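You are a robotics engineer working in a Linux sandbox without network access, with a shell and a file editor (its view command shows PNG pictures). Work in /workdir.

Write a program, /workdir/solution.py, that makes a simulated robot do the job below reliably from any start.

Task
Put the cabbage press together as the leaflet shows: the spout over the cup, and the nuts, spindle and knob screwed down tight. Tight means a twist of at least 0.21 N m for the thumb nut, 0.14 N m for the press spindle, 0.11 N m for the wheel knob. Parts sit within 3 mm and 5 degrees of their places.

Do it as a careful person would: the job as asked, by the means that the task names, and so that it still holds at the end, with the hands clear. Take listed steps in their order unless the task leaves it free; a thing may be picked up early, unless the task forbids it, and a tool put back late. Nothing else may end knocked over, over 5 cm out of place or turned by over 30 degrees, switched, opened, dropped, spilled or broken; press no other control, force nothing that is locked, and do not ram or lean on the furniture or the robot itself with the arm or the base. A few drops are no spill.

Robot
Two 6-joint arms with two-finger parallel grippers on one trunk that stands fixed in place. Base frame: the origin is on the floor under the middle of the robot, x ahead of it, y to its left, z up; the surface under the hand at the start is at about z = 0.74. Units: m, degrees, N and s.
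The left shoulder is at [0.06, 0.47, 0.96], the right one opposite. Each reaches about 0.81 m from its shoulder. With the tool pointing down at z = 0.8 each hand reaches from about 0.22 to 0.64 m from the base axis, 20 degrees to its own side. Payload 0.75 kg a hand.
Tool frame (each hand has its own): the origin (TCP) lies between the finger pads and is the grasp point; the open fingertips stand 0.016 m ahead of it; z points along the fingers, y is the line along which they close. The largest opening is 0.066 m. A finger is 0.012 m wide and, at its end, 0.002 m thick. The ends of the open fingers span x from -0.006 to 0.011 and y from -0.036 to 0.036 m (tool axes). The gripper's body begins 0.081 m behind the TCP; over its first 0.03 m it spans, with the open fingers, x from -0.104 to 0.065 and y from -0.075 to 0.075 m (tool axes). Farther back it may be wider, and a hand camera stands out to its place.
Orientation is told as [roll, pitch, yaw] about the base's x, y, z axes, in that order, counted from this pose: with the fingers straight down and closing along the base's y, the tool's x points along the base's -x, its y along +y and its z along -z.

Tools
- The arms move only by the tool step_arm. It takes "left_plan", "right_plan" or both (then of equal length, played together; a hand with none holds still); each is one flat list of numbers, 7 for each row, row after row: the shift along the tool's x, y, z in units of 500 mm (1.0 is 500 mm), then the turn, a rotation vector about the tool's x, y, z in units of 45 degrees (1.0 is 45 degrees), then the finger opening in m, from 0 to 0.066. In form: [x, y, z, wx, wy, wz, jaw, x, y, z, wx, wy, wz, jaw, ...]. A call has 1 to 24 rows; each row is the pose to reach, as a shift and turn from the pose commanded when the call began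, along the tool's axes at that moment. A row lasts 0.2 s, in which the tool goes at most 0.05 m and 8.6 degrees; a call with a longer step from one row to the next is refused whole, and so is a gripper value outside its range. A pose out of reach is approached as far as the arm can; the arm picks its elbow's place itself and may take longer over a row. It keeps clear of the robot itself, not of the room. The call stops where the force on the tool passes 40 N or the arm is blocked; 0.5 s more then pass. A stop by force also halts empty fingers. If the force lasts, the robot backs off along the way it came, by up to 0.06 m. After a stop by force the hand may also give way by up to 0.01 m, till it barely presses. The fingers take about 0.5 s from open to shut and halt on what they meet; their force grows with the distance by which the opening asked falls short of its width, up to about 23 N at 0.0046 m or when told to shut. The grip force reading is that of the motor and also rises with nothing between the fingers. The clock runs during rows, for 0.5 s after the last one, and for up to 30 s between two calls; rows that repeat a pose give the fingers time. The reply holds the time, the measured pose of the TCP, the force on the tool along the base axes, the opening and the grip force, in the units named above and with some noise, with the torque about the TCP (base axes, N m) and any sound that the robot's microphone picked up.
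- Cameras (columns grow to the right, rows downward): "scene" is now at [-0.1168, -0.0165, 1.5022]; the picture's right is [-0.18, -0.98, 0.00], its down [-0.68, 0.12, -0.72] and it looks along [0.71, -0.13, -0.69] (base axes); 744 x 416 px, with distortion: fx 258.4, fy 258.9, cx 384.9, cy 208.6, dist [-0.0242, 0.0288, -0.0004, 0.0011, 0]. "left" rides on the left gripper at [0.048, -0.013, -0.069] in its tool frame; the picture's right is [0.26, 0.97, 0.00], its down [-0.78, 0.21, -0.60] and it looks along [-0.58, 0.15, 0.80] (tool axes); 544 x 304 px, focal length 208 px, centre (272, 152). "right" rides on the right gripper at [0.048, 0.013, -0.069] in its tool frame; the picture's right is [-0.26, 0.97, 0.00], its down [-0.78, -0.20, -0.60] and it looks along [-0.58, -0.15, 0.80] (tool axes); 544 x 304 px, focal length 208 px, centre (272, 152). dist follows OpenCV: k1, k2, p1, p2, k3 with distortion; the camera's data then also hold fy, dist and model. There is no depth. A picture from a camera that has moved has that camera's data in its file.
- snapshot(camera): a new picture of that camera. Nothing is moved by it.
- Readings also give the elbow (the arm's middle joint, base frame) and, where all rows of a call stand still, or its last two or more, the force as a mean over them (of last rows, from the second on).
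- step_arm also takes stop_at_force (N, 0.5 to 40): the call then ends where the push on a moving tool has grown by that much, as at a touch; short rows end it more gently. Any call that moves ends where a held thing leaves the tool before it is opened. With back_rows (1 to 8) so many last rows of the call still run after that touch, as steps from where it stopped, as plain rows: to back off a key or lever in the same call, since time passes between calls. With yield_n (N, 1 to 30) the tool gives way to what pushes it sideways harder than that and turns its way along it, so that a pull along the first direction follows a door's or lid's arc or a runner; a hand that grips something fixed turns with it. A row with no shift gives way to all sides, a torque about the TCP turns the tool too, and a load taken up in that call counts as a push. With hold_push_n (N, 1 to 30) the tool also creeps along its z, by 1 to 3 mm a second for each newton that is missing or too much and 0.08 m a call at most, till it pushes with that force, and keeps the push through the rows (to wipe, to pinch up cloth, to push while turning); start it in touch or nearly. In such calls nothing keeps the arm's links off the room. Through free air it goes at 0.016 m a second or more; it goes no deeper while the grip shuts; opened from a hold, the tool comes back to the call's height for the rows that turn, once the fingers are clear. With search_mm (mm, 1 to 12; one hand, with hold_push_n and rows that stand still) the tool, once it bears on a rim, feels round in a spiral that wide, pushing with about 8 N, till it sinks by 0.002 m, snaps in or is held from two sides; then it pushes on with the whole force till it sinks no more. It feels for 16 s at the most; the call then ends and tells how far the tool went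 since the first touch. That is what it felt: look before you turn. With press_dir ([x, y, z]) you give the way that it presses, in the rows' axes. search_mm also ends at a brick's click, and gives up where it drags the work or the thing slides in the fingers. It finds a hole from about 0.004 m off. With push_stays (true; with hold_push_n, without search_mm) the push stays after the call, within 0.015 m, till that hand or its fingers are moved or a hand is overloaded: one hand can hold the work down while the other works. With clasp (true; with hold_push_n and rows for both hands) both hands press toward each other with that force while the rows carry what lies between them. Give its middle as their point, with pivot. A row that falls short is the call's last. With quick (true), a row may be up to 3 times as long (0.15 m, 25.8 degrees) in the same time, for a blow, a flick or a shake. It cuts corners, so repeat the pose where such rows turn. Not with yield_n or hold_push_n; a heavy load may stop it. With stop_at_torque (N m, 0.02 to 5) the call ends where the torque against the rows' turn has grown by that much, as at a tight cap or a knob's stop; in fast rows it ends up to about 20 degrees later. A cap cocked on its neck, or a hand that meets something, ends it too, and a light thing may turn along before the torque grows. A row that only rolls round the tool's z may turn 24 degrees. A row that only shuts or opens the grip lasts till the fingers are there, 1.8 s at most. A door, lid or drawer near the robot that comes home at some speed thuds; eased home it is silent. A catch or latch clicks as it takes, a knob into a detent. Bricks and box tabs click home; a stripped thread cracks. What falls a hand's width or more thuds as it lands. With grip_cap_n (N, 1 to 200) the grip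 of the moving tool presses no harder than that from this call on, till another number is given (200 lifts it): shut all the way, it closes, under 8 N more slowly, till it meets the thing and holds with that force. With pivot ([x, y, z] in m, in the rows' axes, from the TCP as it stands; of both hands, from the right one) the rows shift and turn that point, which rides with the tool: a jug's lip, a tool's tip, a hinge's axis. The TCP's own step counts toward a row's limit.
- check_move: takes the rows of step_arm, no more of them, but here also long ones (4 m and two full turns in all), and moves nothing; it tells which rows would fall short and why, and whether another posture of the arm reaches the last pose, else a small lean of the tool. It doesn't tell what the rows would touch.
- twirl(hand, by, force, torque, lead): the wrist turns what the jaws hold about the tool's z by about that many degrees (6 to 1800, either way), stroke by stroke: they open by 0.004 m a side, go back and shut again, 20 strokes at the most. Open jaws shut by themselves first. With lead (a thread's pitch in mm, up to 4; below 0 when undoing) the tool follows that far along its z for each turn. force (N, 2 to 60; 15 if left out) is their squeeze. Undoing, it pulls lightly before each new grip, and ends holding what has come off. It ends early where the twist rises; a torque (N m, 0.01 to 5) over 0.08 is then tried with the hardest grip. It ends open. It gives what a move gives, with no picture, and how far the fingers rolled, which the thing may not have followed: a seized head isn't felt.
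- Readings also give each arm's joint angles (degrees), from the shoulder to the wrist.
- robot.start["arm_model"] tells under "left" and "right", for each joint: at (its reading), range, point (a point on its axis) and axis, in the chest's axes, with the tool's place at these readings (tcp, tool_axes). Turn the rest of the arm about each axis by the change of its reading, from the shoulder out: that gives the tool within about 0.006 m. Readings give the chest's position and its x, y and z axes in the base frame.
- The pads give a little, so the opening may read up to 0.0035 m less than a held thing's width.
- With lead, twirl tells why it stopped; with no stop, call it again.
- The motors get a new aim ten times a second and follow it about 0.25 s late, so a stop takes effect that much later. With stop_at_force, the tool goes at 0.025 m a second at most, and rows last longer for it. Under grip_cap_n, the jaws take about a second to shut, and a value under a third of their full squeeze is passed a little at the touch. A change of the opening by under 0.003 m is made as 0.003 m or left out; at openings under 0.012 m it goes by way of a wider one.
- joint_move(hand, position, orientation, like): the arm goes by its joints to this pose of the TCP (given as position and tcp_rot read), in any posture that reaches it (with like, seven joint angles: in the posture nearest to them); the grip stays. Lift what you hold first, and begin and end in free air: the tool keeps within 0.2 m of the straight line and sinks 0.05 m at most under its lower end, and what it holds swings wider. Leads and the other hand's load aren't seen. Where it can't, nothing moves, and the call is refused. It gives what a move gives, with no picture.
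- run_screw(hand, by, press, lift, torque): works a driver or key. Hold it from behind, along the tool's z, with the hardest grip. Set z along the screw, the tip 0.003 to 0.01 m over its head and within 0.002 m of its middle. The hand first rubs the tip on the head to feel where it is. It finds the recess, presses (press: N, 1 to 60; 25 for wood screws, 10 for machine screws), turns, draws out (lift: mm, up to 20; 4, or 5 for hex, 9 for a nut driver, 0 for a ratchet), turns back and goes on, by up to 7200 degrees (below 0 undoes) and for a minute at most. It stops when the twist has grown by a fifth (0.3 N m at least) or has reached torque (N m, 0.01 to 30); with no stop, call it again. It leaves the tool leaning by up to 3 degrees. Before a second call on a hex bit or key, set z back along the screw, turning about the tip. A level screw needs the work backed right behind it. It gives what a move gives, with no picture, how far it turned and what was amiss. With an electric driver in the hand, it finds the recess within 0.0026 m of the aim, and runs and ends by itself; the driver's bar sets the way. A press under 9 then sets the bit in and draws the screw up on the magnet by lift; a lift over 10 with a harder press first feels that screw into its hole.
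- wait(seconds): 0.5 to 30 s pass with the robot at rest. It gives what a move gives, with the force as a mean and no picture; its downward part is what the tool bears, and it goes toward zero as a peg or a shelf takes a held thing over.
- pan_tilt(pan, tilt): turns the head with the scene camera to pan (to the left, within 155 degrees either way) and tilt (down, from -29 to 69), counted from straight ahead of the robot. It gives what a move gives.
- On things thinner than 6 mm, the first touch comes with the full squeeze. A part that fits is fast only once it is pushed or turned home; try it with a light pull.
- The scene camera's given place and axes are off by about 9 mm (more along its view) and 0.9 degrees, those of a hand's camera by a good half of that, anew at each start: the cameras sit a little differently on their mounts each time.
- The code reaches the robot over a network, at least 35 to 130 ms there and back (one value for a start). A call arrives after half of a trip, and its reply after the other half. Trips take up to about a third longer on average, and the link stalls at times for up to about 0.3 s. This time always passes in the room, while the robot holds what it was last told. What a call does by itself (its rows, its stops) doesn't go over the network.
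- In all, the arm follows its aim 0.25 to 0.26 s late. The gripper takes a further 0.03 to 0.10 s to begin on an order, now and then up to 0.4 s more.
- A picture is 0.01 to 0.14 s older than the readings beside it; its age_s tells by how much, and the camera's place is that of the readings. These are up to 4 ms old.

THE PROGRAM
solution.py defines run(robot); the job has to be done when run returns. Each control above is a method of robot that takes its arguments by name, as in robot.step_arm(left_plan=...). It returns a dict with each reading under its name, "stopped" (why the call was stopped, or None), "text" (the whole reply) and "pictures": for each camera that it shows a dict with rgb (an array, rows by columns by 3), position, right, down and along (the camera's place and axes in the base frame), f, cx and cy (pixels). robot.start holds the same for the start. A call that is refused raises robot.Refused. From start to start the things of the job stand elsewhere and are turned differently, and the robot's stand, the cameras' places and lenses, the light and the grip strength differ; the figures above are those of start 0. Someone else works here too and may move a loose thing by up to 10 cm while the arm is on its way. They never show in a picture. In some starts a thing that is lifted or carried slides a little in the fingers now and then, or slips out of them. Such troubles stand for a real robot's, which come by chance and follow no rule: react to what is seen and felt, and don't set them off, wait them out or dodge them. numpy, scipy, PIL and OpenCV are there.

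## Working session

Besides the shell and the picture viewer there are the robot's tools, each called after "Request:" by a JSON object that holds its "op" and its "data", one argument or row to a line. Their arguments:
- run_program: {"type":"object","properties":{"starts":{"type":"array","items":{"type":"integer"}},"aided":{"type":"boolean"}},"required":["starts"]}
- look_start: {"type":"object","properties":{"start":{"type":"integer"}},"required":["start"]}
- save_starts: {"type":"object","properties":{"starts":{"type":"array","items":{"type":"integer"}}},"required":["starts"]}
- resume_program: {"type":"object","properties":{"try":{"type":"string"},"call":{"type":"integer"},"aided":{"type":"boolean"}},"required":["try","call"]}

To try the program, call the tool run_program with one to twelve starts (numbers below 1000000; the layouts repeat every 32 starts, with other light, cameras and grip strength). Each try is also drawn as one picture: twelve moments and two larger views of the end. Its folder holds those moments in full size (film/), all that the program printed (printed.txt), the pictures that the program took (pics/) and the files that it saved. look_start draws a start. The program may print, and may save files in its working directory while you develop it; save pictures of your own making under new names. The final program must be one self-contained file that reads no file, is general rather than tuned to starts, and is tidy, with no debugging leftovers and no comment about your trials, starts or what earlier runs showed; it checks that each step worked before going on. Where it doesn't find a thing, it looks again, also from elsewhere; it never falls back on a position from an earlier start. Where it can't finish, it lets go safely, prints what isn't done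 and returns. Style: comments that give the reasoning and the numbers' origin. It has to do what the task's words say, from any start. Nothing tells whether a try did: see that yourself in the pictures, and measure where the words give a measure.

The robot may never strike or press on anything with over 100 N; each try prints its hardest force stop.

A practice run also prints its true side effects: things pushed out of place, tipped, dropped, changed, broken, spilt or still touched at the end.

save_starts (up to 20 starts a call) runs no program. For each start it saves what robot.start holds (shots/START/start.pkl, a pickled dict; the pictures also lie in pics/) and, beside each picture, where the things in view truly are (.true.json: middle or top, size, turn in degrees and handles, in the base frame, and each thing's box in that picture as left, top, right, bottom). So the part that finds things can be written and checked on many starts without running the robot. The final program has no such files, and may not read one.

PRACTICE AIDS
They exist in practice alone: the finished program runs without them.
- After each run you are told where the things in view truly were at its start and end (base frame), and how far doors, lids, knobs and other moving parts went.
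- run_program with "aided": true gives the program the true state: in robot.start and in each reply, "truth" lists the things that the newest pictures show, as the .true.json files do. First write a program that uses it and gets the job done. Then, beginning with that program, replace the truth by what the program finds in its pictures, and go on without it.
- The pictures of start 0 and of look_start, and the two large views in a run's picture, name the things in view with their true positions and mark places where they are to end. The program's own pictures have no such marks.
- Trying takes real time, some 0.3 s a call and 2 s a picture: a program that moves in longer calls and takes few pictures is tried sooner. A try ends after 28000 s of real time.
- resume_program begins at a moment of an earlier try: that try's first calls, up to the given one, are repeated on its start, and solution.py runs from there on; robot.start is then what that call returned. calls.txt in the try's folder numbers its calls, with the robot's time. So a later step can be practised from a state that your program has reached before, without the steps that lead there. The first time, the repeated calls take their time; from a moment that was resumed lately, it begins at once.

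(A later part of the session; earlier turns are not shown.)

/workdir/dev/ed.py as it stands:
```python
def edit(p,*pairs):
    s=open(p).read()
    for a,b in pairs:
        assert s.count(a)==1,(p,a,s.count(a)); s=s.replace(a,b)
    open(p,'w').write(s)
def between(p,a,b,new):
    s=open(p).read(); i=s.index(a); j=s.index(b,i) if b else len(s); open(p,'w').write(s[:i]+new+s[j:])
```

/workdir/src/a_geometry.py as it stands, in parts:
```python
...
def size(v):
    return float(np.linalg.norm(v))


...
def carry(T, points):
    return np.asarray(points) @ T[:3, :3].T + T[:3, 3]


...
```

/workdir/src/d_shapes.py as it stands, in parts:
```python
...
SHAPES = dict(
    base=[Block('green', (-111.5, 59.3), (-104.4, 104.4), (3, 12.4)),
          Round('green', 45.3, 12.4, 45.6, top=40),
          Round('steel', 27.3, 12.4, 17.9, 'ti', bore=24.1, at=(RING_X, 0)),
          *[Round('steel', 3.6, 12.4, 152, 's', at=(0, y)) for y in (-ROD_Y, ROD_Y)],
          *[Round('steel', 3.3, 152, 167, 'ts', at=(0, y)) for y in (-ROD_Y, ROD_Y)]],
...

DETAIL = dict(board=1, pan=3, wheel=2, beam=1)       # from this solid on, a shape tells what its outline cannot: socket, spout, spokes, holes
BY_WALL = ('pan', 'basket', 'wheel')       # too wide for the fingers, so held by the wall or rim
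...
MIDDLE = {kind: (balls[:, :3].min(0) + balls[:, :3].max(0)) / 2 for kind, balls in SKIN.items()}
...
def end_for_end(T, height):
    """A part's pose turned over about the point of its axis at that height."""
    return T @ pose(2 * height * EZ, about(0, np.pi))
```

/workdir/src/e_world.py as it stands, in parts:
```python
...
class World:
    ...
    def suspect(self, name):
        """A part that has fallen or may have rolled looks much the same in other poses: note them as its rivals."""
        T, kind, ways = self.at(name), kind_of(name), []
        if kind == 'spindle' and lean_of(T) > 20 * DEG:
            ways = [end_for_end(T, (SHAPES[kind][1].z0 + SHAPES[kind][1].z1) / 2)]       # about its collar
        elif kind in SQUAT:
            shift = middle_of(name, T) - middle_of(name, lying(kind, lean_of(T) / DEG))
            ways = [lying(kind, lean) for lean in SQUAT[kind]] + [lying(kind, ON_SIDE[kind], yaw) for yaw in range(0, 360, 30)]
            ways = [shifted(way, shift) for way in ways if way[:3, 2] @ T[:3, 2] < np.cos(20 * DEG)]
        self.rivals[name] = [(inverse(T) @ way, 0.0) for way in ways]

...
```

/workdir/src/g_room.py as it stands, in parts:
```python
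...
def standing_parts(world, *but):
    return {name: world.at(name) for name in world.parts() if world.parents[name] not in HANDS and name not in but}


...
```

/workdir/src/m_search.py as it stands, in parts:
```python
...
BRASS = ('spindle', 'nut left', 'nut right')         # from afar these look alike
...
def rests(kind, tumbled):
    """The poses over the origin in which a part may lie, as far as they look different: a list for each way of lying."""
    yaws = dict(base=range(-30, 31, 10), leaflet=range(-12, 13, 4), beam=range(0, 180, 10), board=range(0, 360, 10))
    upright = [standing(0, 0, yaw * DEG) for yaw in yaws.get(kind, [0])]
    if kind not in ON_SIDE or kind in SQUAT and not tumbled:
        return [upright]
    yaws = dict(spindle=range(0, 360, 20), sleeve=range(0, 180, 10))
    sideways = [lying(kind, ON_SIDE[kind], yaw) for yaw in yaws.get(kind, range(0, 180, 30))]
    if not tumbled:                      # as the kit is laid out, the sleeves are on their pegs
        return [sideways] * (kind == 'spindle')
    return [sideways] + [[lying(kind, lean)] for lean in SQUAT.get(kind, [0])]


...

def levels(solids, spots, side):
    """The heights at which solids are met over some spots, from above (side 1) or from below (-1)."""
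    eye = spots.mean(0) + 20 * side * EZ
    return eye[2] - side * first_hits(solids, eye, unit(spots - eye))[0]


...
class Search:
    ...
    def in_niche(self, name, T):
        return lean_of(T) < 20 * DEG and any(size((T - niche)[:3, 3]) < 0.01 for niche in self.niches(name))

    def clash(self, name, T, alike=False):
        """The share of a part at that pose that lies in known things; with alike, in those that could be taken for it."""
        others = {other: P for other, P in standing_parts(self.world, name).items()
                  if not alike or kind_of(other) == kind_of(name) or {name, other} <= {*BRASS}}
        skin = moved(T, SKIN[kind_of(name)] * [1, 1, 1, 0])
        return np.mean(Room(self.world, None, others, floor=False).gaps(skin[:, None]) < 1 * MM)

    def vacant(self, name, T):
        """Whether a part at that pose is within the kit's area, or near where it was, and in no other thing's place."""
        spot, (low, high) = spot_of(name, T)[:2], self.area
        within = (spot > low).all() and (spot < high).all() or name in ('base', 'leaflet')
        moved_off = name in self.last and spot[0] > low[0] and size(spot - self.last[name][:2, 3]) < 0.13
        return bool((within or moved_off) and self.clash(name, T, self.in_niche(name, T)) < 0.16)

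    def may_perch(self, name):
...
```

```bash
cd /workdir/runs/058_start190; sed -n '96,122p;137p;150p;164p;180p;195p;209p;224p;239p;253p;267p;281p;295p;309p;324p;339p;353p;367,382p' log.txt | grep -v "out of sight" | cut -c1-330
```

```text
LEADS [('pan', 0.6, 0.35, 0.39), ('pan', 0.33, 0.32, 0.38), ('beam', 0.26, 0.48, -0.11), ('beam', 0.18, 0.48, -0.13), ('plunger', 0.41, 0.37, -0.02), ('wheel', 0.43, 0.34, -0.19), ('wheel', 0.13, 0.64, 0.58), ('cup', 0.5, 0.37, 0.23), ('cup', 0.44, 0.51, 0.32), ('knob', 0.5, 0.53, 0.33), ('knob', 0.29, 0.4, 0.41), ('spindle', 0.
travel left [0.358 0.364 0.939] spare 20.0 rows 10
      #49 t=124.0  L n=9 p=[355.6 365.5 940. ] F=[7.0, -2.9, -0.3] w=66.0/0.0   
      #50 picture left
        fit base: ok  q=0.55 n=31 sur=6 step=[-1.8 -4.   2.3 -0.4  0.  -0.1]
        fit basket: ok  q=0.86 n=71 sur=2 step=[ 0.2  2.   1.3 -0.  -0.2  0.3]
   SURE basket 0.86 71
LEADS [('pan', 0.33, 0.32, 0.38), ('beam', 0.26, 0.48, -0.11), ('beam', 0.18, 0.48, -0.13), ('plunger', 0.41, 0.37, -0.02), ('wheel', 0.43, 0.34, -0.19), ('wheel', 0.13, 0.64, 0.58), ('cup', 0.5, 0.37, 0.23), ('cup', 0.44, 0.51, 0.32), ('knob', 0.5, 0.53, 0.33), ('knob', 0.29, 0.4, 0.41), ('spindle', 0.31, 0.46, -0.15), ('spindl
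travel left [0.328 0.351 0.939] spare 20.0 rows 3
      #51 t=131.8  L n=2 p=[328.1 350.7 939.4] F=[7.2, -3.2, 0.3] w=66.0/0.1   
      #52 picture left
        fit base: ok  q=0.61 n=35 sur=1 step=[ 1.   0.3  0.4  0.  -0.  -0. ]
        fit basket: ok  q=0.89 n=106 sur=1 step=[ 0.1 -0.5  0.2  0.1 -0.  -0. ]
        prove pan: q=0.79 d=0.44 c=0.91 n=253 ev=92 [0.346 0.408 0.755] 85 lean 0 x 0.74  
        prove pan: q=0.82 d=0.47 c=0.93 n=253 ev=98 [0.346 0.408 0.756] 85 lean 0 x 0.77  
LEADS [('beam', 0.26, 0.48, -0.11), ('beam', 0.18, 0.48, -0.13), ('plunger', 0.41, 0.37, -0.02), ('wheel', 0.43, 0.34, -0.19), ('wheel', 0.13, 0.64, 0.58), ('cup', 0.5, 0.37, 0.23), ('cup', 0.44, 0.51, 0.32), ('knob', 0.5, 0.53, 0.33), ('knob', 0.29, 0.4, 0.41), ('spindle', 0.31, 0.46, -0.15), ('spindle', 0.3, 0.28, 0.14), ('spi
travel right [ 0.471 -0.133  0.925] spare 2.0 rows 12
      #53 t=139.7  R n=17 p=[ 471.4 -133.2  925.3] F=[1.8, 2.1, 3.8] w=66.0/0.0   
      #54 picture right
        fit base: ok  q=0.79 n=181 sur=5 step=[ 2.5  0.8  0.7 -0.2 -0.1 -0.2]
        prove beam: q=0.82 d=0.82 c=0.68 n=173 ev=82 [ 0.488 -0.113  0.746] 90 lean 0 x 0.82  
        prove spindle: q=0.83 d=0.83 c=0.58 n=55 ev=37 [ 0.432 -0.119  0.754] 120 lean 79 x 0.82 askew 
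        prove spindle: q=0.87 d=0.87 c=0.45 n=54 ev=30 [ 0.424 -0.105  0.753] -175 lean 90 x 0.79 askew 
        prove spindle: q=0.61 d=0.61 c=0.42 n=52 ev=17 [ 0.425 -0.105  0.753] -145 lean 90 x 0.57 askew 
        WAYS spindle [(79, 0.8, 0), (99, 0.82, -8)] 
LEADS [('plunger', 0.41, 0.37, -0.02), ('wheel', 0.43, 0.34, -0.19), ('wheel', 0.13, 0.64, 0.58), ('cup', 0.5, 0.37, 0.23), ('cup', 0.44, 0.51, 0.32), ('knob', 0.5, 0.53, 0.33), ('knob', 0.29, 0.4, 0.41), ('nut left', 0.57, 0.33, 0.14), ('nut left', 0.15, 0.66, 0.47), ('nut right', 0.57, 0.33, 0.14), ('nut right', 0.15, 0.66, 0.
LEADS [('knob', 0.5, 0.53, 0.33), ('knob', 0.29, 0.4, 0.41), ('nut right', 0.15, 0.66, 0.47), ('board', 0.35, 0.68, 0.47), ('board', 0.35, 0.66, 0.46), ('pan', 0.69, 0.34, 0.39)] {'knob', 'board', 'sleeve left', 'sleeve right', 'pan', 'nut right'} ['plunger', 'wheel', 'cup', 'nut left']
LEADS [('nut right', 0.15, 0.66, 0.47), ('board', 0.35, 0.68, 0.47), ('board', 0.35, 0.66, 0.46), ('pan', 0.69, 0.34, 0.39)] {'board', 'sleeve left', 'sleeve right', 'pan', 'nut right'} ['plunger', 'wheel', 'cup', 'nut left', 'knob']
LEADS [('pan', 0.69, 0.34, 0.39)] {'board', 'sleeve left', 'sleeve right', 'pan', 'nut right'} ['plunger', 'wheel', 'cup', 'nut left', 'knob']
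LEADS [('board', 0.24, 0.77, 0.45), ('board', 0.23, 0.76, 0.5), ('pan', 0.33, 0.32, 0.28)] {'board', 'sleeve left', 'sleeve right', 'pan', 'nut right'} ['plunger', 'wheel', 'nut left']
LEADS [('board', 0.23, 0.76, 0.5), ('pan', 0.33, 0.32, 0.28)] {'board', 'sleeve left', 'sleeve right', 'pan'} ['plunger', 'wheel', 'nut left', 'nut right']
LEADS [('pan', 0.33, 0.32, 0.28)] {'board', 'sleeve left', 'sleeve right', 'pan'} ['plunger', 'wheel', 'nut left', 'nut right']
LEADS [('board', 0.23, 0.74, 0.54)] {'board', 'sleeve left', 'sleeve right', 'pan'} ['plunger', 'wheel', 'nut left', 'nut right']
LEADS [('board', 0.25, 0.55, 0.56), ('pan', 0.28, 0.64, 0.42)] {'board', 'sleeve left', 'sleeve right', 'pan'} ['plunger', 'wheel', 'nut left', 'nut right']
LEADS [('pan', 0.28, 0.64, 0.42), ('board', 0.22, 0.59, 0.54)] {'board', 'sleeve left', 'sleeve right', 'pan'} ['plunger', 'wheel', 'nut left', 'nut right']
LEADS [('board', 0.22, 0.59, 0.54), ('pan', 0.27, 0.32, 0.48)] {'board', 'sleeve left', 'sleeve right', 'pan'} ['plunger', 'wheel', 'nut left', 'nut right']
LEADS [('pan', 0.27, 0.32, 0.48)] {'board', 'sleeve left', 'sleeve right', 'pan'} ['plunger', 'wheel', 'nut left', 'nut right']
LEADS [('pan', 0.42, 0.48, 0.48)] {'board', 'sleeve left', 'sleeve right', 'pan'} ['plunger', 'wheel', 'nut left', 'nut right']
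LEADS [('pan', 0.41, 0.67, 0.24), ('pan', 0.33, 0.63, 0.27)] {'board', 'sleeve left', 'sleeve right', 'pan'} ['plunger', 'wheel', 'nut left', 'nut right']
LEADS [('pan', 0.33, 0.63, 0.27), ('board', 0.31, 0.65, 0.51)] {'board', 'sleeve left', 'sleeve right', 'pan'} ['plunger', 'wheel', 'nut left']
LEADS [('board', 0.31, 0.65, 0.51), ('pan', 0.31, 0.74, 0.24)] {'board', 'sleeve left', 'sleeve right', 'pan'} ['plunger', 'wheel', 'nut left']
LEADS [('pan', 0.31, 0.74, 0.24), ('board', 0.24, 0.55, 0.59)] {'board', 'sleeve left', 'sleeve right', 'pan'} ['plunger', 'wheel', 'nut left']
LEADS [('board', 0.24, 0.55, 0.59)] {'board', 'sleeve left', 'sleeve right', 'pan'} ['plunger', 'wheel', 'nut left']
travel left [0.564 0.564 0.94 ] spare 19.3 rows 11
      #93 t=261.2  L n=10 p=[562.7 564.7 939.9] F=[12.7, 0.8, 0.1] w=66.0/0.1   
      #94 picture left
        prove pan: q=0.90 d=0.90 c=0.54 n=101 ev=40 [0.344 0.404 0.757] 88 lean 0 x 0.81  
LEADS [] {'board', 'sleeve left', 'sleeve right'} ['plunger', 'wheel', 'nut left', 'pan']
```

```bash
cd /workdir/src; cat g_room.py g2_plans.py
```

```text
from f_sight import *

# ----------------------------------------------------------------------------
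# Room to move: the arms and what they carry are clouds of balls, the rest are solids.
# ----------------------------------------------------------------------------


def moved(T, balls):
    """Balls carried by one pose or by many."""
    centres = balls[:, :3] @ np.swapaxes(T[..., :3, :3], -1, -2) + T[..., None, :3, 3]
    return np.concatenate([centres, np.broadcast_to(balls[:, 3:], centres.shape[:-1] + (1,))], -1)


def finger_cloud(opening):
    one = FINGER_BALLS + [0, opening / 2, 0, 0]
    return np.vstack([one, one * [1, -1, 1, 1]])


def arm_cloud(hand, q, opening, load=None):
    """The balls of an arm in one posture or many; load is more balls, in the tool's frame."""
    _, _, rolled, bent, tool = links(hand, q)
    forearm = np.array([(0, 0, -z, 0.045) for z in np.arange(0, 0.31, 0.05)])
    in_tool = [finger_cloud(opening), BODY_BALLS] + ([] if load is None else [load])
    return np.concatenate([moved(tool, np.vstack(in_tool)), moved(rolled, forearm),
                           moved(bent, np.array([(0, 0, 0.04, 0.042)]))], -2)


def standing_parts(world, *but):
    return {name: world.at(name) for name in world.parts() if world.parents[name] not in HANDS and name not in but}


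class Room:
    """The things that one arm has to keep clear of: parts by name and pose, the other arm's balls, and the table."""

    GUARD = 0.014                        # the robot refuses to come this near to its own body
    FAR = 0.04                           # gaps wider than this are all the same

    def __init__(self, world, hand=None, parts=None, other=None, floor=True):
        self.parts = standing_parts(world) if parts is None else parts
        # While a part is lost, the arms stay higher than the tallest loose one, a sleeve on its peg.
        self.hand, self.other, self.floor = hand, other, floor and TABLE + (0.125 if world and world.lost else 0)

    def gaps(self, balls):
        """The free space round each cloud of balls (... x balls x 4)."""
        flat = balls.reshape(-1, 4)
        points, gap = flat[:, :3], np.full(len(flat), self.FAR)
        if self.floor:
            gap = np.minimum(gap, np.minimum(points[:, 2] - self.floor, PLATFORM.distance(points) - self.GUARD) - flat[:, 3])
        for name, T in self.parts.items():
            kind = kind_of(name)
            near = np.flatnonzero(np.linalg.norm(points - carry(T, MIDDLE[kind]), axis=1) < BOUND[kind] + flat[:, 3] + self.FAR)
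            if len(near):
                local = carry(inverse(T), points[near])
                off = np.min([solid.distance(carry(inverse(solid.frame), local)) for solid in SHAPES[kind]], 0)
                gap[near] = np.minimum(gap[near], off - flat[near, 3])
        if self.other is not None:
            apart = cKDTree(self.other[:, :3]).query(points, 6, distance_upper_bound=0.14)
            radii = np.r_[self.other[:, 3], 0][apart[1]]
            gap = np.minimum(gap, (apart[0] - radii).min(1) - flat[:, 3])
        return gap.reshape(balls.shape[:-1]).min(-1)

    def around(self, T, opening, load=None):
        """The least free space round the arm at some tool poses."""
        return float(np.min(self.gaps(arm_cloud(self.hand, joints_for(self.hand, T)[0], opening, load))))
from g_room import *

# ----------------------------------------------------------------------------
# Choosing grips, and places to look from.
# ----------------------------------------------------------------------------

WIDE = 0.066
LIFT = 0.04                              # a part is raised this far before it is carried; the board's pegs are shorter
BACK_OFF = 0.04                          # the hand waits this far before a grip, and leaves as far after it
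# Where a part is gripped, in mm: the width between the pads, that spot's distance from the part's axis,
# its height, and how far before the TCP it lies (the tips reach to 16); then the price of that hold,
# and by how many degrees the pads are out of square with the axis.
Hold = namedtuple('Hold', 'width radius height ahead price skew', defaults=[0, 0])
HOLDS = dict(cup=[Hold(47, 0, 18, 8)], pan=[Hold(2.6, 58.7, 23.5, 6)], basket=[Hold(4.7, 46, 50, 2)],
             plunger=[Hold(20.6, 0, 54, 5)], sleeve=[Hold(19.8, 0, 104, 4), Hold(19.8, 0, 85, 4, 0.3)],
             beam=[Hold(31.8, 0, 9, 10)], nut=[Hold(29, 0, 10, 9)], knob=[Hold(25.2, 0, 11, 8)],
             wheel=[Hold(8, 41.8, 7, 11.5)], spindle=[Hold(27.5, 0, 47.5, 8), Hold(6.8, 0, 67, 9, 1.0)])
# Makeshift holds, to get a lying part out of a bad place, or to turn one that is upside down on its side.
MAKESHIFT = 4.0
RESCUES = dict(sleeve=[Hold(19.8, 0, height, 11, MAKESHIFT) for height in (40, 60, 80)],
               nut=[Hold(29, 0, 7, 12, MAKESHIFT), Hold(15, 0, 7.5, 10, MAKESHIFT + 1, 90)],
               knob=[Hold(25.2, 0, 9, 9, MAKESHIFT), Hold(23, 0, 11.5, 10, MAKESHIFT + 1, 90)],
               cup=[Hold(47, 0, 10, 8, MAKESHIFT), Hold(26, 0, 13, 5, MAKESHIFT + 1, 90)],
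               spindle=[Hold(27.5, 0, 47.5, 8, MAKESHIFT), Hold(27.5, 0, 47.5, 12, MAKESHIFT + 0.5),
                        *[Hold(13.2, 0, height, 11, MAKESHIFT + 0.5) for height in (12, 26)], Hold(6.8, 0, 73, 11, MAKESHIFT + 1.5),
                        *[Hold(29.3, 0, 47.5, 9, MAKESHIFT + abs(skew) / 12, skew) for skew in (-30, -15, 15, 30)]])
AIR = 14 * MM                            # the fingers open this much wider than the part


class Grips:
    """All ways to grip one kind of part: tool poses in the part's frame, with widths and prices."""

    def __init__(self, kind):
        self.poses, self.widths, self.prices = np.zeros((0, 4, 4)), np.zeros(0), np.zeros(0)
        headings = np.arange(0, 360, 180 if kind == 'beam' else 15)
        if kind in BY_WALL:
            self.add(HOLDS[kind], headings, np.arange(-50, 51, 10), (1, -1))
        else:
            self.add(HOLDS[kind], headings, np.arange(-110, 111, 10))
        if kind in RESCUES:              # a lying part has its y axis level
            self.add(RESCUES[kind], np.array([-12, 0, 12, 168, 180, 192]), np.r_[-150:-29:5, 30:151:5])

    def add(self, holds, headings, tilts, sides=(0,)):
        heading, tilt, which, side = (a.ravel() for a in np.meshgrid(headings * DEG, tilts * DEG, range(len(holds)), sides))
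        width, radius, height, ahead, price, skew = np.array(holds)[which].T
        axes = about(2, heading) @ about(0, skew * DEG) @ aimed(0 * heading, tilt)
        spot = (side * radius)[:, None] * axes[..., 1] + np.outer(height, EZ)
        self.poses = np.vstack([self.poses, pose((spot - ahead[:, None] * axes[..., 2]) * MM, axes)])
        self.widths = np.r_[self.widths, width * MM]
        self.prices = np.r_[self.prices, price + np.abs(side) * (tilt / (30 * DEG)) ** 2]       # a tilt at a wall lets the part swing


GRIPS = {kind: Grips(kind) for kind in HOLDS}


def backed_off(T, distance=BACK_OFF):
    """The tool drawn back from a grip, half along the fingers and half upward."""
    return shifted(T, distance * unit(EZ - T[..., :3, 2]))


def strain(hand, *poses, margin=4 * MM):
    """How awkward the worst of these poses is; infinite where one is not within reach by that margin."""
    worst = 0
    for T in poses:
        q, spare = joints_for(hand, T)
        tilt = np.arccos(np.clip(-T[..., 2, 2], -1, 1))
        cost = ((tilt / (50 * DEG)) ** 2 + 3 * np.exp(-np.maximum(spare, 0) / 0.008) + 0.3 * (q[..., 3] / (60 * DEG)) ** 2
                + 0.15 * (q[..., 5] / np.pi) ** 2 + 0.5 * np.exp((JOINT_LOW[4] - q[..., 4]) / (10 * DEG)))
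        worst = np.maximum(worst, np.where(spare > margin, cost, np.inf))
    return worst


class Stop:
    """One end of a move: the poses in which a part may be taken up or set down there, all alike but for
    place and yaw, each with a price; how far straight up the part goes from there; and the other parts' poses."""

    def __init__(self, world, name, poses, rise=LIFT, prices=0.0, others=None):
        self.world, self.name, self.rise, self.known = world, name, rise, {}
        self.others = others or standing_parts(world, name)
        self.poses = np.reshape(poses, (-1, 4, 4))
        self.prices = np.zeros(len(self.poses)) + prices

    def strains(self, hand, grips, margin=4 * MM):
        """For each of the part's poses and each grip."""
        balls = moved(self.poses[0] @ grips, np.vstack([BODY_BALLS, finger_cloud(GRIPS[kind_of(self.name)].widths.min())]))
        free = (balls[..., 2] - balls[..., 3]).min(-1) > TABLE
        cost, T = np.full((len(self.poses), len(grips)), np.inf), self.poses[:, None] @ grips[free]
        cost[:, free] = strain(hand, T, backed_off(T), shifted(T, self.rise * EZ), margin=margin) + self.prices[:, None]
        return cost

    def crowding(self, hand, k, grip, width):
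        """How tight it is for the hand there; infinite where it would touch something."""
        T = self.poses[k] @ grip
        key = hand, (np.round(T, 4) + 0.0).tobytes()
            way = np.array([T, backed_off(T, 0.3 * BACK_OFF), backed_off(T)])
            gap = -np.inf
            if Room(self.world, hand, {self.name: self.poses[k]}).around(way, width + AIR) > 0:
                room = Room(self.world, hand, self.others, floor=False)
                gap = min(room.around(way, width + AIR), room.around(shifted(T, np.outer((0.5, 1), self.rise * EZ)), width))
            # The balls are a little larger than the hand, so in need it may graze another part.
            self.known[key] = 2 * np.exp(-gap / (4 * MM)) + 2 * MAKESHIFT * (gap < 0.5 * MM) if gap > -1 * MM else np.inf


Move = namedtuple('Move', 'cost hand grip width goal')


def best_move(source, target):
    """The best hand and grip to bring a part from one stop to the other, or None.

    Crowding is slow to work out, so it is added only to the option that is the cheapest so far.
    """
    grips, options, rows = GRIPS[kind_of(source.name)], [], []
    for hand in HANDS:
        first = source.strains(hand, grips.poses)[0] + grips.prices
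        usable = np.argsort(first)[:np.isfinite(first).sum()]
        if len(usable) * len(target.poses) > 1e5:            # too many to try: only the best grips that have room
            roomy = (j for j in usable if np.isfinite(source.crowding(hand, 0, grips.poses[j], grips.widths[j])))
            usable = np.fromiter(islice(roomy, int(1e5 / len(target.poses))), int)
        options += [(hand, grips.poses[j], grips.widths[j]) for j in usable]
        rows.append((first[usable] + target.strains(hand, grips.poses[usable])).T)
    total, checked = np.vstack(rows), set()
    while np.isfinite(total.min(initial=np.inf)):
        j, k = np.unravel_index(total.argmin(), total.shape)
        hand, grip, width = options[j]
        if j not in checked:
            total[j] += source.crowding(hand, 0, grip, width)
            checked.add(j)
        elif (j, k) not in checked:
            total[j, k] += target.crowding(hand, k, grip, width) - 0.15          # near the best will do
            checked.add((j, k))
        else:
            return Move(total[j, k], hand, grip, width, target.poses[k])
    return None


def best_goal(target, hand):
    """The best of a stop's poses for the part as it now lies in the hand, or None."""
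    grip = inverse(target.world.poses[target.name])
    cost = target.strains(hand, grip[None], margin=1 * MM)[:, 0]
    for k in np.argsort(cost)[:min(np.isfinite(cost).sum(), 40)]:
        cost[k] += min(target.crowding(hand, k, grip, target.world.opening[hand]), 3)
        if cost.argmin() == k:
            break
    return target.poses[cost.argmin()] if np.isfinite(cost.min()) else None


def viewpoints(world, hand, point, far, slant, heading=None):
    """Tool poses that show a point from about that far and that slant off the vertical, best first."""
    turns = np.meshgrid(heading_to(hand, point) + np.arange(-80, 81, 20) * DEG, np.arange(-40, 61, 10) * DEG,
                        np.array([0, -50, 50, -100, 100, -150, 150]) * DEG, far * np.array([0.85, 1, 1.2, 1.5, 1.9]))
    around, tilt, roll, distance = (a.ravel() for a in turns)
    axes, camera = aimed(around, tilt, roll), world.poses[hand + ' camera']
    sight = axes @ camera[:3, :3] @ unit(np.array([0, -0.38, 1]))        # above the fingers in the picture
    T = pose(point - distance[:, None] * sight - axes @ camera[:3, 3], axes)
    q = joints_for(hand, T)[0]
    cost = (0.5 * strain(hand, T) + ((np.arccos(-sight[:, 2]) - slant) / (20 * DEG)) ** 2 + 6 * np.log(distance / far) ** 2
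            + 0.2 * np.abs(q - world.posture(hand)).max(1))
    if heading is not None:
        cost += (wrap(np.arctan2(sight[:, 1], sight[:, 0]) - heading) / (35 * DEG)) ** 2
    return T[np.argsort(cost)[:np.isfinite(cost).sum()]]
```

```bash
cd /workdir/src; cat g3_bench.py
```

```text
from g2_plans import *

# ----------------------------------------------------------------------------
# Where the press stands while it is built. A nut can be spun only with the fingers upright, and no arm
# reaches far like that. So the press is slid toward the robot, and back to its place at the end;
# parts that lie in its way are laid aside first.
# ----------------------------------------------------------------------------

# In the leaflet's order: where a part's foot comes to rest, in mm from the pedestal's foot; the yaws that
# it may have there, in degrees (None: any); how many mm above that it meets its guide; and how far from
# a shoulder, in m, the hand can still put it there. A screw comes to rest on the start of its thread.
Seat = namedtuple('Seat', 'place yaws entry reach')
SEATS = {'cup': Seat((-77.5, 0, 13.8), None, 4.5, 0.71), 'pan': Seat((0, 0, 40), (180,), 6, 0.72),
         'basket': Seat((0, 0, 50), None, 5, 0.72), 'plunger': Seat((0, 0, 55), None, 57, 0.67),
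         'sleeve right': Seat((0, -ROD_Y, 14), None, 153, 0.705), 'sleeve left': Seat((0, ROD_Y, 14), None, 153, 0.705),
         'beam': Seat((0, 0, 135), (90, -90), 32, 0.68),
         'nut left': Seat((0, ROD_Y, 158), None, 9, 0.70), 'nut right': Seat((0, -ROD_Y, 158), None, 9, 0.70),
         'spindle': Seat((0, 0, 151), None, 0, 0.70), 'wheel': Seat((0, 0, 176), None, 26, 0.68),
         'knob': Seat((0, 0, 198.5), None, 4, 0.70)}
HOVER = 0.025                            # a part arrives this far over its guide
UPRIGHT_REACH = dict(nut=0.563, spindle=0.563, knob=0.552)       # by the arm's lengths, less 1 cm
POST_REACH = 0.77                        # for the nearly level hand that holds a rod
POST_OPENING = 0.036
# The prices of sliding the press once, and of laying a part aside: more where it may tip, roll or swing.
SLIDE = 1.0
RELAY = dict(dict.fromkeys(HOLDS, 1.8), nut=1.2, knob=1.2, beam=2.5, spindle=2.0, sleeve=8.0, board=np.inf, leaflet=np.inf)
Action = namedtuple('Action', 'what name how')
NEAR_HOME = 0.03                         # the task allows 5 cm


def first_of(options):
    return next((option for option in options if option), None)


def seats(name, base):
    seat = SEATS[name]
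    return base @ np.array([pose(np.multiply(seat.place, MM), about(2, yaw * DEG)) for yaw in seat.yaws or range(0, 360, 15)])


def seat_stop(world, name, others=None):
    others = others or standing_parts(world, name)
    return Stop(world, name, seats(name, others['base']), SEATS[name].entry * MM + HOVER, others=others)


def loose_parts(world):
    return [name for name in standing_parts(world, 'base') if world.parents[name] is None]


def post_of(hand, base):
    return carry(base, np.array([0, ROD_Y * MM if hand == 'left' else -ROD_Y * MM, 0]))


def off_plate(points):
    """How far points, given in the base's frame, lie beside its plate; below 0 they are over it."""
    plate = SHAPES['base'][0]
    out = np.maximum(plate.low[:2] - points[..., :2], points[..., :2] - plate.high[:2])
    return np.linalg.norm(np.maximum(out, 0), axis=-1) + np.minimum(out.max(-1), 0)


def restings(name, T):
    """The poses over the origin in which a part that now has pose T may be laid on the table, the better first.

    A long part that lies stays so; a squat one that is upside down is righted by way of its side.
    """
    kind = kind_of(name)
    if kind not in ON_SIDE or lean_of(T) < 20 * DEG:
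        return [standing(0, 0)]
    return [standing(0, 0)] * (kind in SQUAT and bool(lean_of(T) < 130 * DEG)) + [lying(kind, ON_SIDE[kind])]


class Bench:
    """The part of the table that the kit lies on; front is the x of the table's near edge."""

    def __init__(self, world, front):
        self.world, self.home, self.relays = world, world.at('base'), dict.fromkeys(SEATS, 0)
        self.barred, self.stuck, self.unfit = [], set(), []        # places, parts and (part, place) that proved no good
        kit = np.vstack([self.skin(name) for name in standing_parts(world, 'leaflet')])
        self.low, self.high = np.array([front, kit[:, 1].min()]), kit[:, :2].max(0)

    def skin(self, name):
        return moved(self.world.at(name), SKIN[kind_of(name)])[:, :3]

    def places(self):
        """Where the pedestal might stand, with the plate all on the table; the first is where it does."""
        xs = np.arange(self.low[0] + 0.118, self.home[0, 3] + NEAR_HOME, 0.01)
        grid = np.array([(x, y, TABLE) for x in xs for y in np.arange(-0.16, 0.2, 0.01)])
        held = np.all([range_to(hand, grid + post_of(hand, self.home) - self.home[:3, 3]) < POST_REACH for hand in HANDS], 0)
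        for place in [self.world.at('base')[:3, 3], *self.barred]:
            held &= np.linalg.norm(grid - place, axis=1) > 0.016
        return np.vstack([self.world.at('base')[:3, 3], grid[held]])

    def in_way(self, name, places, margin=0.014):
        """Whether the plate comes too near to a part on its way to each of the places."""
        base, skin = self.world.at('base'), self.skin(name)
        outline = carry(inverse(base), np.c_[cv2.convexHull(skin[:, :2].astype(np.float32))[:, 0]] @ np.eye(2, 3))
        outline = np.vstack([np.linspace(a, b, 6) for a, b in zip(outline, np.roll(outline, 1, 0))])
        shifts = (places - base[:3, 3]) @ base[:3, :3]
        gap = np.min([off_plate(outline - share * shifts[:, None]).min(1) for share in np.linspace(0.1, 1, 7)], 0)
        return gap < min(margin, off_plate(outline).min() - 2 * MM)

    def efforts(self, name, places):
        """The price of building a part in with the press at each place: from where it lies, and once laid aside."""
        points, reach = places + self.home[:3, :3] @ np.multiply(SEATS[name].place, MM), SEATS[name].reach
        slack = np.where(np.arange(len(places)) == 0, 0.008, 0)        # the press ends a little off the place aimed at
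        far = np.array([range_to(hand, points) for hand in HANDS]) - slack
        price = np.where(far < reach, 1.8 * np.clip(1 - (reach - far) / 0.1, 0, 1) ** 3, np.inf)
        if kind_of(name) in UPRIGHT_REACH:
            price = price + np.where(far.min(0) < UPRIGHT_REACH[kind_of(name)], 0, np.inf)
        for place in (place for part, place in self.unfit if part == name):
            price[:, np.linalg.norm(places - place, axis=1) < 0.03 - slack] = np.inf
        ranges = np.array([range_to(hand, self.world.at(name)[:3, 3]) for hand in HANDS])
        beyond = ranges > max(0.72, ranges.min())        # such a hand gets the part only by way of the other one
        return (price + RELAY[kind_of(name)] * beyond[:, None]).min(0), price.min(0)

    def plan(self, names):
        """The cheapest places for the press while these parts go in, one for each: (price, places).

        A state of the search is the place and the set of parts laid aside so far.
        """
        places, loose = self.places(), loose_parts(self.world)
        hits = np.array([self.in_way(name, places) for name in loose])
        blockers = [frozenset(name for name, hit in zip(loose, column) if hit) for column in hits.T]
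        states = {(0, frozenset()): (0.0, [])}
        for k, name in enumerate(names):
            direct, relayed = self.efforts(name, places)
            cheapest = {aside: (price, way) for (_, aside), (price, way) in sorted(states.items(), key=lambda s: -s[1][0])}
            options = list(states.items())
            for aside, (price, way) in cheapest.items():
                for p in np.flatnonzero(np.isfinite(relayed[1:])) + 1:
                    more = blockers[p].difference(names[:k], aside)
                    toll = SLIDE + 2 * size(places[p] - places[way[-1] if way else 0]) + sum(RELAY[kind_of(n)] for n in more)
                    if more & self.stuck:                # later on there may be room for it
                        toll += 3 if way else np.inf
                    options.append(((p, aside | more), (price + toll, way)))
            states = {}
            for (p, aside), (price, way) in options:
                price += (relayed if name in aside else direct)[p]
                if price < states.get((p, aside), (np.inf,))[0]:
                    states[p, aside] = price, way + [p]
        away = np.linalg.norm(places - self.home[:3, 3], axis=1) > NEAR_HOME
        price, way = min(((price + SLIDE * away[p], way) for (p, _), (price, way) in states.items()), default=(np.inf, []))
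        return price, [None if p == 0 else pose(places[p], self.home[:3, :3]) for p in way]

    def hold(self, hand, goal):
        """How a hand holds its rod, low down, while the press slides to a goal: its poses, and the loose parts in its way."""
        world, start = self.world, self.world.at('base')
        path = np.linspace(post_of(hand, start), post_of(hand, goal), 5)
        aside, tilt, height = (a.reshape(-1, 1) for a in np.meshgrid(
            np.arange(-40, 41, 10) * DEG, np.arange(45, 86, 5) * DEG, np.arange(50, 91, 10) * MM))
        axes = aimed(heading_to(hand, path) + aside, tilt)
        T = pose(path + height[..., None] * EZ - 2 * MM * axes[..., 2], axes)
        T = np.concatenate([T[:, :1] @ pose(-BACK_OFF * EZ), T, T[:, -1:] @ pose(-BACK_OFF * EZ)], 1)
        cost = 0.3 * strain(hand, T).max(1) + ((height[:, 0] - 0.05) / 0.04) ** 2        # a high grip would tip the press
        cost += 1.5 * (1 - (axes[:, 2, :, 1] @ unit(path[-1] - path[0])) ** 2)          # pulled along the pads, a rod may slip out
        parts = standing_parts(world)
        press = Room(world, hand, {name: parts.pop(name) for name in list(parts) if 'base' in (name, world.parents[name])})
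        best = np.inf, None, []
        for k in np.argsort(cost):
            if cost[k] >= best[0]:
                break
            balls = arm_cloud(hand, joints_for(hand, T[k])[0], POST_OPENING)
            gap = press.gaps(balls - np.c_[path[[0, 0, 1, 2, 3, 4, 4]] - path[0], np.zeros(7)][:, None]).min()
            if gap > 3 * MM:
                near = [name for name in parts if Room(world, hand, {name: parts[name]}, floor=False).gaps(balls).min() < 8 * MM]
                price = cost[k] + np.exp(-gap / (4 * MM)) + sum(np.inf if name in self.stuck else RELAY[kind_of(name)] for name in near)
                best = min(best, (price, T[k, 1:-1], near), key=lambda option: option[0])
        return best[1:]

    def aside_stop(self, name, bases, rest):
        """The free spots for a part, clear of the plate wherever it is going to stand; rest is its pose at the origin."""
        world, kind, here = self.world, kind_of(name), self.world.at(name)
        middle = middle_of(name, rest) * [1, 1, 0]
        first, near = self.low + 0.045, np.arange(-0.06, 0.061, 0.015)        # the middle stays well inside the table's edges
        spots = [(x, y) for x in np.arange(first[0], self.high[0], 0.03) for y in np.arange(first[1], self.high[1], 0.03)]
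        spots += [spot for spot in carry(here, MIDDLE[kind])[:2] + [(x, y) for x in near for y in near] if (spot > first).all()]
        poses = np.array([pose((*spot, 0), about(2, yaw_of(here) + turn * DEG)) @ shifted(rest, -middle)
                          for spot in spots for turn in range(0, 360, 30)])
        balls = moved(poses, SKIN[kind][::1 + len(SKIN[kind]) // 60])
        gap = np.minimum(Room(world, None, standing_parts(world, name), floor=False).gaps(balls), balls[..., 0].min(1) - self.low[0])
        gap = np.minimum(gap, 0.02 + (self.high - balls[..., :2]).min((1, 2)))
        for a, b in zip(bases, bases[1:]):
            for share in np.linspace(0, 1, 5):
                gap = np.minimum(gap, off_plate(carry(inverse(nudged(a, share * step_between(a, b))), balls[..., :3])).min(1) - 5 * MM)
        prices = 1.5 * np.linalg.norm(poses[:, :2, 3] - here[:2, 3], axis=1) + 3 * np.exp(-gap / 0.012)
        return Stop(world, name, poses[gap > 0.016], prices=prices[gap > 0.016])

    def foreseen(self, name, later):
        """The other parts' poses when this one's turn comes; later tells where the press stands for each, in order."""
        world, base, others = self.world, later[name], standing_parts(self.world, name)
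        others.update({other: base @ world.poses[other] for other in others if world.parents[other] == 'base'}, base=base)
        others.update({other: seats(other, base)[0] for other in list(later)[:list(later).index(name)]})
        return others

    def hemmed_in(self, name, later, gone=None):
        """Whether no hand will get at the part when its turn comes, even with another one gone."""
        others = {other: T for other, T in self.foreseen(name, later).items() if other != gone}
        stop = Stop(self.world, name, self.world.at(name), others=others)
        return best_move(stop, stop) is None

    def covers(self, name):
        """Whether the part lies on another one, which would lift it along."""
        room = Room(self.world, None, {name: self.world.at(name)}, floor=False)
        return any(room.gaps(moved(shifted(self.world.at(other), height * EZ), SKIN[kind_of(other)] * [1, 1, 1, 0])) < -1 * MM
                   for other in loose_parts(self.world) if other != name and other in SEATS for height in (0.008, 0.015, 0.022))

    def relay(self, name, later, needed, via=()):
        """The action that lays a part aside where it can be taken up well for its seat, or None.

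        Unless the relay is needed for that, any free spot does in the end. The press may first go via other poses.
        """
        bases = [self.world.at('base'), *via, *islice(later.values(), list(later).index(name) + 1)]
        stops = (self.aside_stop(name, bases, rest) for rest in restings(name, self.world.at(name)) if self.relays[name] < 5)
        return first_of(self.relay_to(spots, self.foreseen(name, later), needed) for spots in stops if len(spots.poses))

    def relay_to(self, spots, others, needed):
        world, name = self.world, spots.name
        grips, seat, onward = GRIPS[kind_of(name)], seat_stop(world, name, others), np.inf
        for hand in HANDS:
            second = seat.strains(hand, grips.poses) + grips.prices
            usable = np.flatnonzero(np.isfinite(second.min(0)) & (grips.prices < MAKESHIFT))
            second = [second[:, j].min() + seat.crowding(hand, second[:, j].argmin(), grips.poses[j], grips.widths[j]) for j in usable]
            onward = np.minimum(onward, (spots.strains(hand, grips.poses[usable]) + second).min(1, initial=np.inf))
        spots.prices += onward if needed else np.minimum(onward, 8)
        source, first = Stop(world, name, world.at(name)), None
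        for _ in range(6):
            move = best_move(source, spots)
            if move is None:
                break
            after = best_move(Stop(world, name, move.goal, others=others), seat)
            if after and after.cost < 2 * MAKESHIFT:
                return Action('relay', name, move)
            first = first or Action('relay', name, move)
            spots.prices[np.linalg.norm(spots.poses[:, :3, 3] - move.goal[:3, 3], axis=1) < 0.04] = np.inf
        return None if needed else first

    def toward(self, goal, later):
        """The next action in sliding the press to a goal, or None if that proves no good."""
        holds = {hand: self.hold(hand, goal) for hand in HANDS}
        blockers = [name for name in loose_parts(self.world) if self.in_way(name, goal[None, :3, 3])[0]]
        blockers += [name for _, near in holds.values() for name in near]
        if any(poses is None for poses, _ in holds.values()) or set(blockers) - set(later):
            self.barred.append(goal[:3, 3])
            return None
        if not blockers:
            return Action('slide', 'base', (goal, {hand: poses for hand, (poses, _) in holds.items()}))
        action = first_of(self.relay(name, later, False, [goal]) for name in blockers)
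        if action is None:
            self.stuck.update(blockers)
        return action

    def detour(self, name, later):
        """The next action in sliding the press to where it leaves a hand room to take a part, or None."""
        places, tried = self.places()[1:], []
        prices = 2 * np.linalg.norm(places - self.world.at('base')[:3, 3], axis=1)
        prices += sum(np.where(self.in_way(other, places), RELAY[kind_of(other)], 0) for other in loose_parts(self.world))
        for place in places[np.argsort(prices)[:np.isfinite(prices).sum()]]:
            if all(size(place - other) > 0.03 for other in [self.world.at('base')[:3, 3], *tried]):
                tried.append(place)
                goal = pose(place, self.home[:3, :3])
                action = None if self.hemmed_in(name, {name: goal}) else self.toward(goal, later)
                if action:
                    return action
        return None

    def make_room(self, name, later):
        """The action that takes away a neighbour which keeps the hands from a part, or None."""
        near = [other for other in later if other != name and size((self.world.at(other) - self.world.at(name))[:2, 3]) < 0.22]
        return first_of(self.relay(other, later, False) for other in near if not self.hemmed_in(name, later, other))

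    def rescue(self, later):
        """The action that gets a part out of a bad place while it can still be done, or None."""
        places = np.array([base[:3, 3] for base in later.values()])
        for k, name in enumerate(later):
            if self.covers(name):
                action = self.relay(name, later, False)
            elif not self.in_way(name, places[:k + 1]).any() and self.hemmed_in(name, later):
                action = self.relay(name, later, True) or (None if k else self.detour(name, later) or self.make_room(name, later))
            else:
                continue
            if action:
                return action
        return None

    def put(self, name, later):
        """The action that puts a part in, or first lays it where it is easier to take; else None."""
        move = best_move(Stop(self.world, name, self.world.at(name)), seat_stop(self.world, name))
        awkward = move is None or move.cost > 4 and kind_of(name) != 'sleeve' and not self.relays[name]
        return awkward and self.relay(name, later, True) or move and Action('put', name, move)

    def choose_twin(self, name):
        """A fallen part fits several poses alike; take it to lie in the one from which it is moved on most easily."""
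        world, T = self.world, self.world.at(name)
        if kind_of(name) == 'sleeve' and lean_of(T) > 20 * DEG:
            twins, target = [T, end_for_end(T, MIDDLE['sleeve'][2])], seat_stop(world, name)
        elif kind_of(name) in SQUAT and lean_of(T) > 130 * DEG:
            twins = T @ pose(axes=about(2, np.arange(0, 180, 30) * DEG))
            target = self.aside_stop(name, [world.at('base')] * 2, *restings(name, T))
        else:
            return
        moves = [best_move(Stop(world, name, twin), target) if len(target.poses) else None for twin in twins]
        world.recast(name, twins[np.argmin([move.cost if move else np.inf for move in moves])])

    def next_action(self, names):
        """What to do next so that these parts get into the press: a slide, a relay or the putting in of the first."""
        here, self.barred, self.stuck = self.world.at('base'), [], set()
        for name in names:
            self.choose_twin(name)
        swapped = [{'nut left': 'nut right', 'nut right': 'nut left'}.get(name, name) for name in names]
        orders = [names, swapped] if {*names} == {*swapped} else [names]
        for _ in range(20):
            (_, way), order = min(((self.plan(order), order) for order in orders), key=lambda option: option[0][0])
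            if not way:
                break
            name, later = order[0], {name: here if T is None else T for name, T in zip(order, way)}
            action = self.rescue(later) or (self.put(name, later) if way[0] is None else self.toward(way[0], later))
            if action:
                return action
            if way[0] is None:
                if sum(part == name for part, _ in self.unfit) >= 3:
                    break
                self.unfit.append((name, here[:3, 3]))
        return None

    def way_home(self, names):
        """The next action in taking the press back, as near as it can go, if need be round a corner; these parts are still loose."""
        here, self.stuck = self.world.at('base'), set()
        away = here[:3, 3] - self.home[:3, 3]
        offsets = [short * about(2, aside * DEG) @ unit(away) for aside in (0, 50, -50, 100, -100) for short in (0.01, 0.02, NEAR_HOME)]
        offsets += [corner for corner in (away * EX, away * EY) if size(away - corner) > 0.02]
        return first_of(self.toward(shifted(self.home, offset), dict.fromkeys(names, here)) for offset in offsets)
```

```bash
cd /workdir/dev; python3 - <<'E'
from ed import *
edit('/workdir/src/m_search.py',
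("""        return [sideways] * (kind == 'spindle')""","""        return [sideways, upright] * (kind == 'spindle')"""),
("""        return bool((within or moved_off) and self.clash(name, T, self.in_niche(name, T)) < 0.16)
""","""        # Two brass discs side by side are 22 mm apart at least; one that seems nearer is the other seen again.
        double = name in BRASS and any(size((brass_of(name, T) - brass_of(other, P))[:2]) < 0.02
                                       for other, P in standing_parts(self.world, name).items() if other in BRASS)
        return bool((within or moved_off) and not double and self.clash(name, T, self.in_niche(name, T)) < 0.16)
"""),
("""def levels(solids""","""def brass_of(name, T):
    return carry(T, (COLLAR if name == 'spindle' else MIDDLE['nut'][2]) * EZ)


def levels(solids"""))
edit('/workdir/src/d_shapes.py',("""DETAIL = dict(""","""COLLAR = (SHAPES['spindle'][1].z0 + SHAPES['spindle'][1].z1) / 2         # the height of the spindle's brass part
DETAIL = dict("""))
edit('/workdir/src/e_world.py',("""end_for_end(T, (SHAPES[kind][1].z0 + SHAPES[kind][1].z1) / 2)]       # about its collar""","""end_for_end(T, COLLAR)]"""))
E
grep -n "SHAPES\[.*\]\[1\]" ../src/*.py; cat off.py | head -40
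```

```text
../src/d_shapes.py:34:COLLAR = (SHAPES['spindle'][1].z0 + SHAPES['spindle'][1].z1) / 2         # the height of the spindle's brass part
"""off.py RUN name N [N..] [-u] : searches saved pictures for a part as if it were lost (tumbled unless -u)"""
import sys,types; from show import *
from m_search import *
a=[x for x in sys.argv[1:] if not x.startswith('-')]; name=a[1].replace('_',' '); ims=[]
last=next((standing(*map(float,x[2:].split(','))) for x in sys.argv if x.startswith('-l')),None)
for n in a[2:]:
    w,cam,shot,truth=load(a[0],n); arms=types.SimpleNamespace(world=w); e=Eyes(arms); s=Search(arms,e); pic=Picture(shot,white_balance(shot['rgb']))
    b=w.at('base')[:3,3]; s.area=(.24,-.45),(.78,.55); s.tumbled='-u' not in sys.argv; s.bar=SURE_FIT; w.lost.add(name); w.parents[name]=None; t=time.time(); s.last={name:last} if last is not None else {}
    print('---',n,cam,[(t['name'],t['centre'],t['yaw'],t['tilt']) for t in truth or [] if kind_of(name) in t['name']])
    if cam=='scene':
        print([(round(l.score,2),spot_of(name,l.pose).round(3).tolist(),round(lean_of(l.pose)/DEG)) for l in s.leads(cam,pic,name)])
    else:
        w.lost={name}; S['quiet']=True; s.confirm(cam,pic); S['quiet']=False; f=s.comb(cam,pic,[]); print('leads',[(round(l.score,2),spot_of(name,l.pose).round(3).tolist(),round(lean_of(l.pose)/DEG)) for l in f])
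        print('FOUND' if name not in w.lost else 'not found',spot_of(name,w.at(name)),round(lean_of(w.at(name))/DEG),w.at(name)[:3,2].round(2),'cpu',round(time.time()-t,1))
    ims.append(overlay(w,cam,shot,1.5,[name] if name not in w.lost else []))
mont(ims,min(2,len(ims)))
```

```bash
cd /workdir/dev; export OMP_NUM_THREADS=1 OPENBLAS_NUM_THREADS=1; ls ../runs/058_start184/w | sort -n | head -30 | tr '\n' ' '; python3 off.py 058_start184 spindle 58 60 97 -u 2>&1 | cut -c1-250 | grep -v "prove nut"; for s in 185 186 187 188 189 190 191 206 208 210 196; do cp ../runs/058_start$s/layout.pkl layouts/$((s%32)).pkl; done; sed -n 1,200p rec.py | grep -n -A14 "def note_survey"
```

```text
10.pkl 10.png 13.pkl 13.png 15.pkl 15.png 17.pkl 17.png 18.pkl 18.png 20.pkl 20.png 22.pkl 22.png 24.pkl 24.png 26.pkl 26.png 30.pkl 30.png 32.pkl 32.png 34.pkl 34.png 35.pkl 35.png 37.pkl 37.png 40.pkl 40.png --- 58 right [('press spindle', [0.311, -0.222, 0.781], 6.0, 0)]
leads [(np.float64(0.23), [0.339, -0.06, 0.753], 83)]
not found [ 0.301 -0.211  0.753] 83 [ 0.76 -0.64  0.12] cpu 4.8
--- 60 right [('press spindle', [0.311, -0.222, 0.781], 6.0, 0)]
leads []
not found [ 0.305 -0.215  0.753] 83 [ 0.93 -0.34  0.12] cpu 5.2
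--- 97 left [('press spindle', [0.311, -0.222, 0.781], 6.0, 0)]
leads [(np.float64(0.42), [0.327, 0.13, 0.778], 0), (np.float64(0.31), [0.398, 0.347, 0.753], 83), (np.float64(0.25), [0.421, 0.25, 0.753], 83), (np.float64(0.25), [0.418, 0.305, 0.753], 83)]
not found [0.332 0.135 0.778] 0 [0. 0. 1.] cpu 2.6
47:def note_survey(world,front):
48-    if S['stdout']: return
49-    pickle.dump(({n:world.at(n) for n in world.parts()},front),open('layout.pkl','wb')); note('SURVEYED t',S['t'],'front',round(front,3),'cpu',round(time.process_time()))
```

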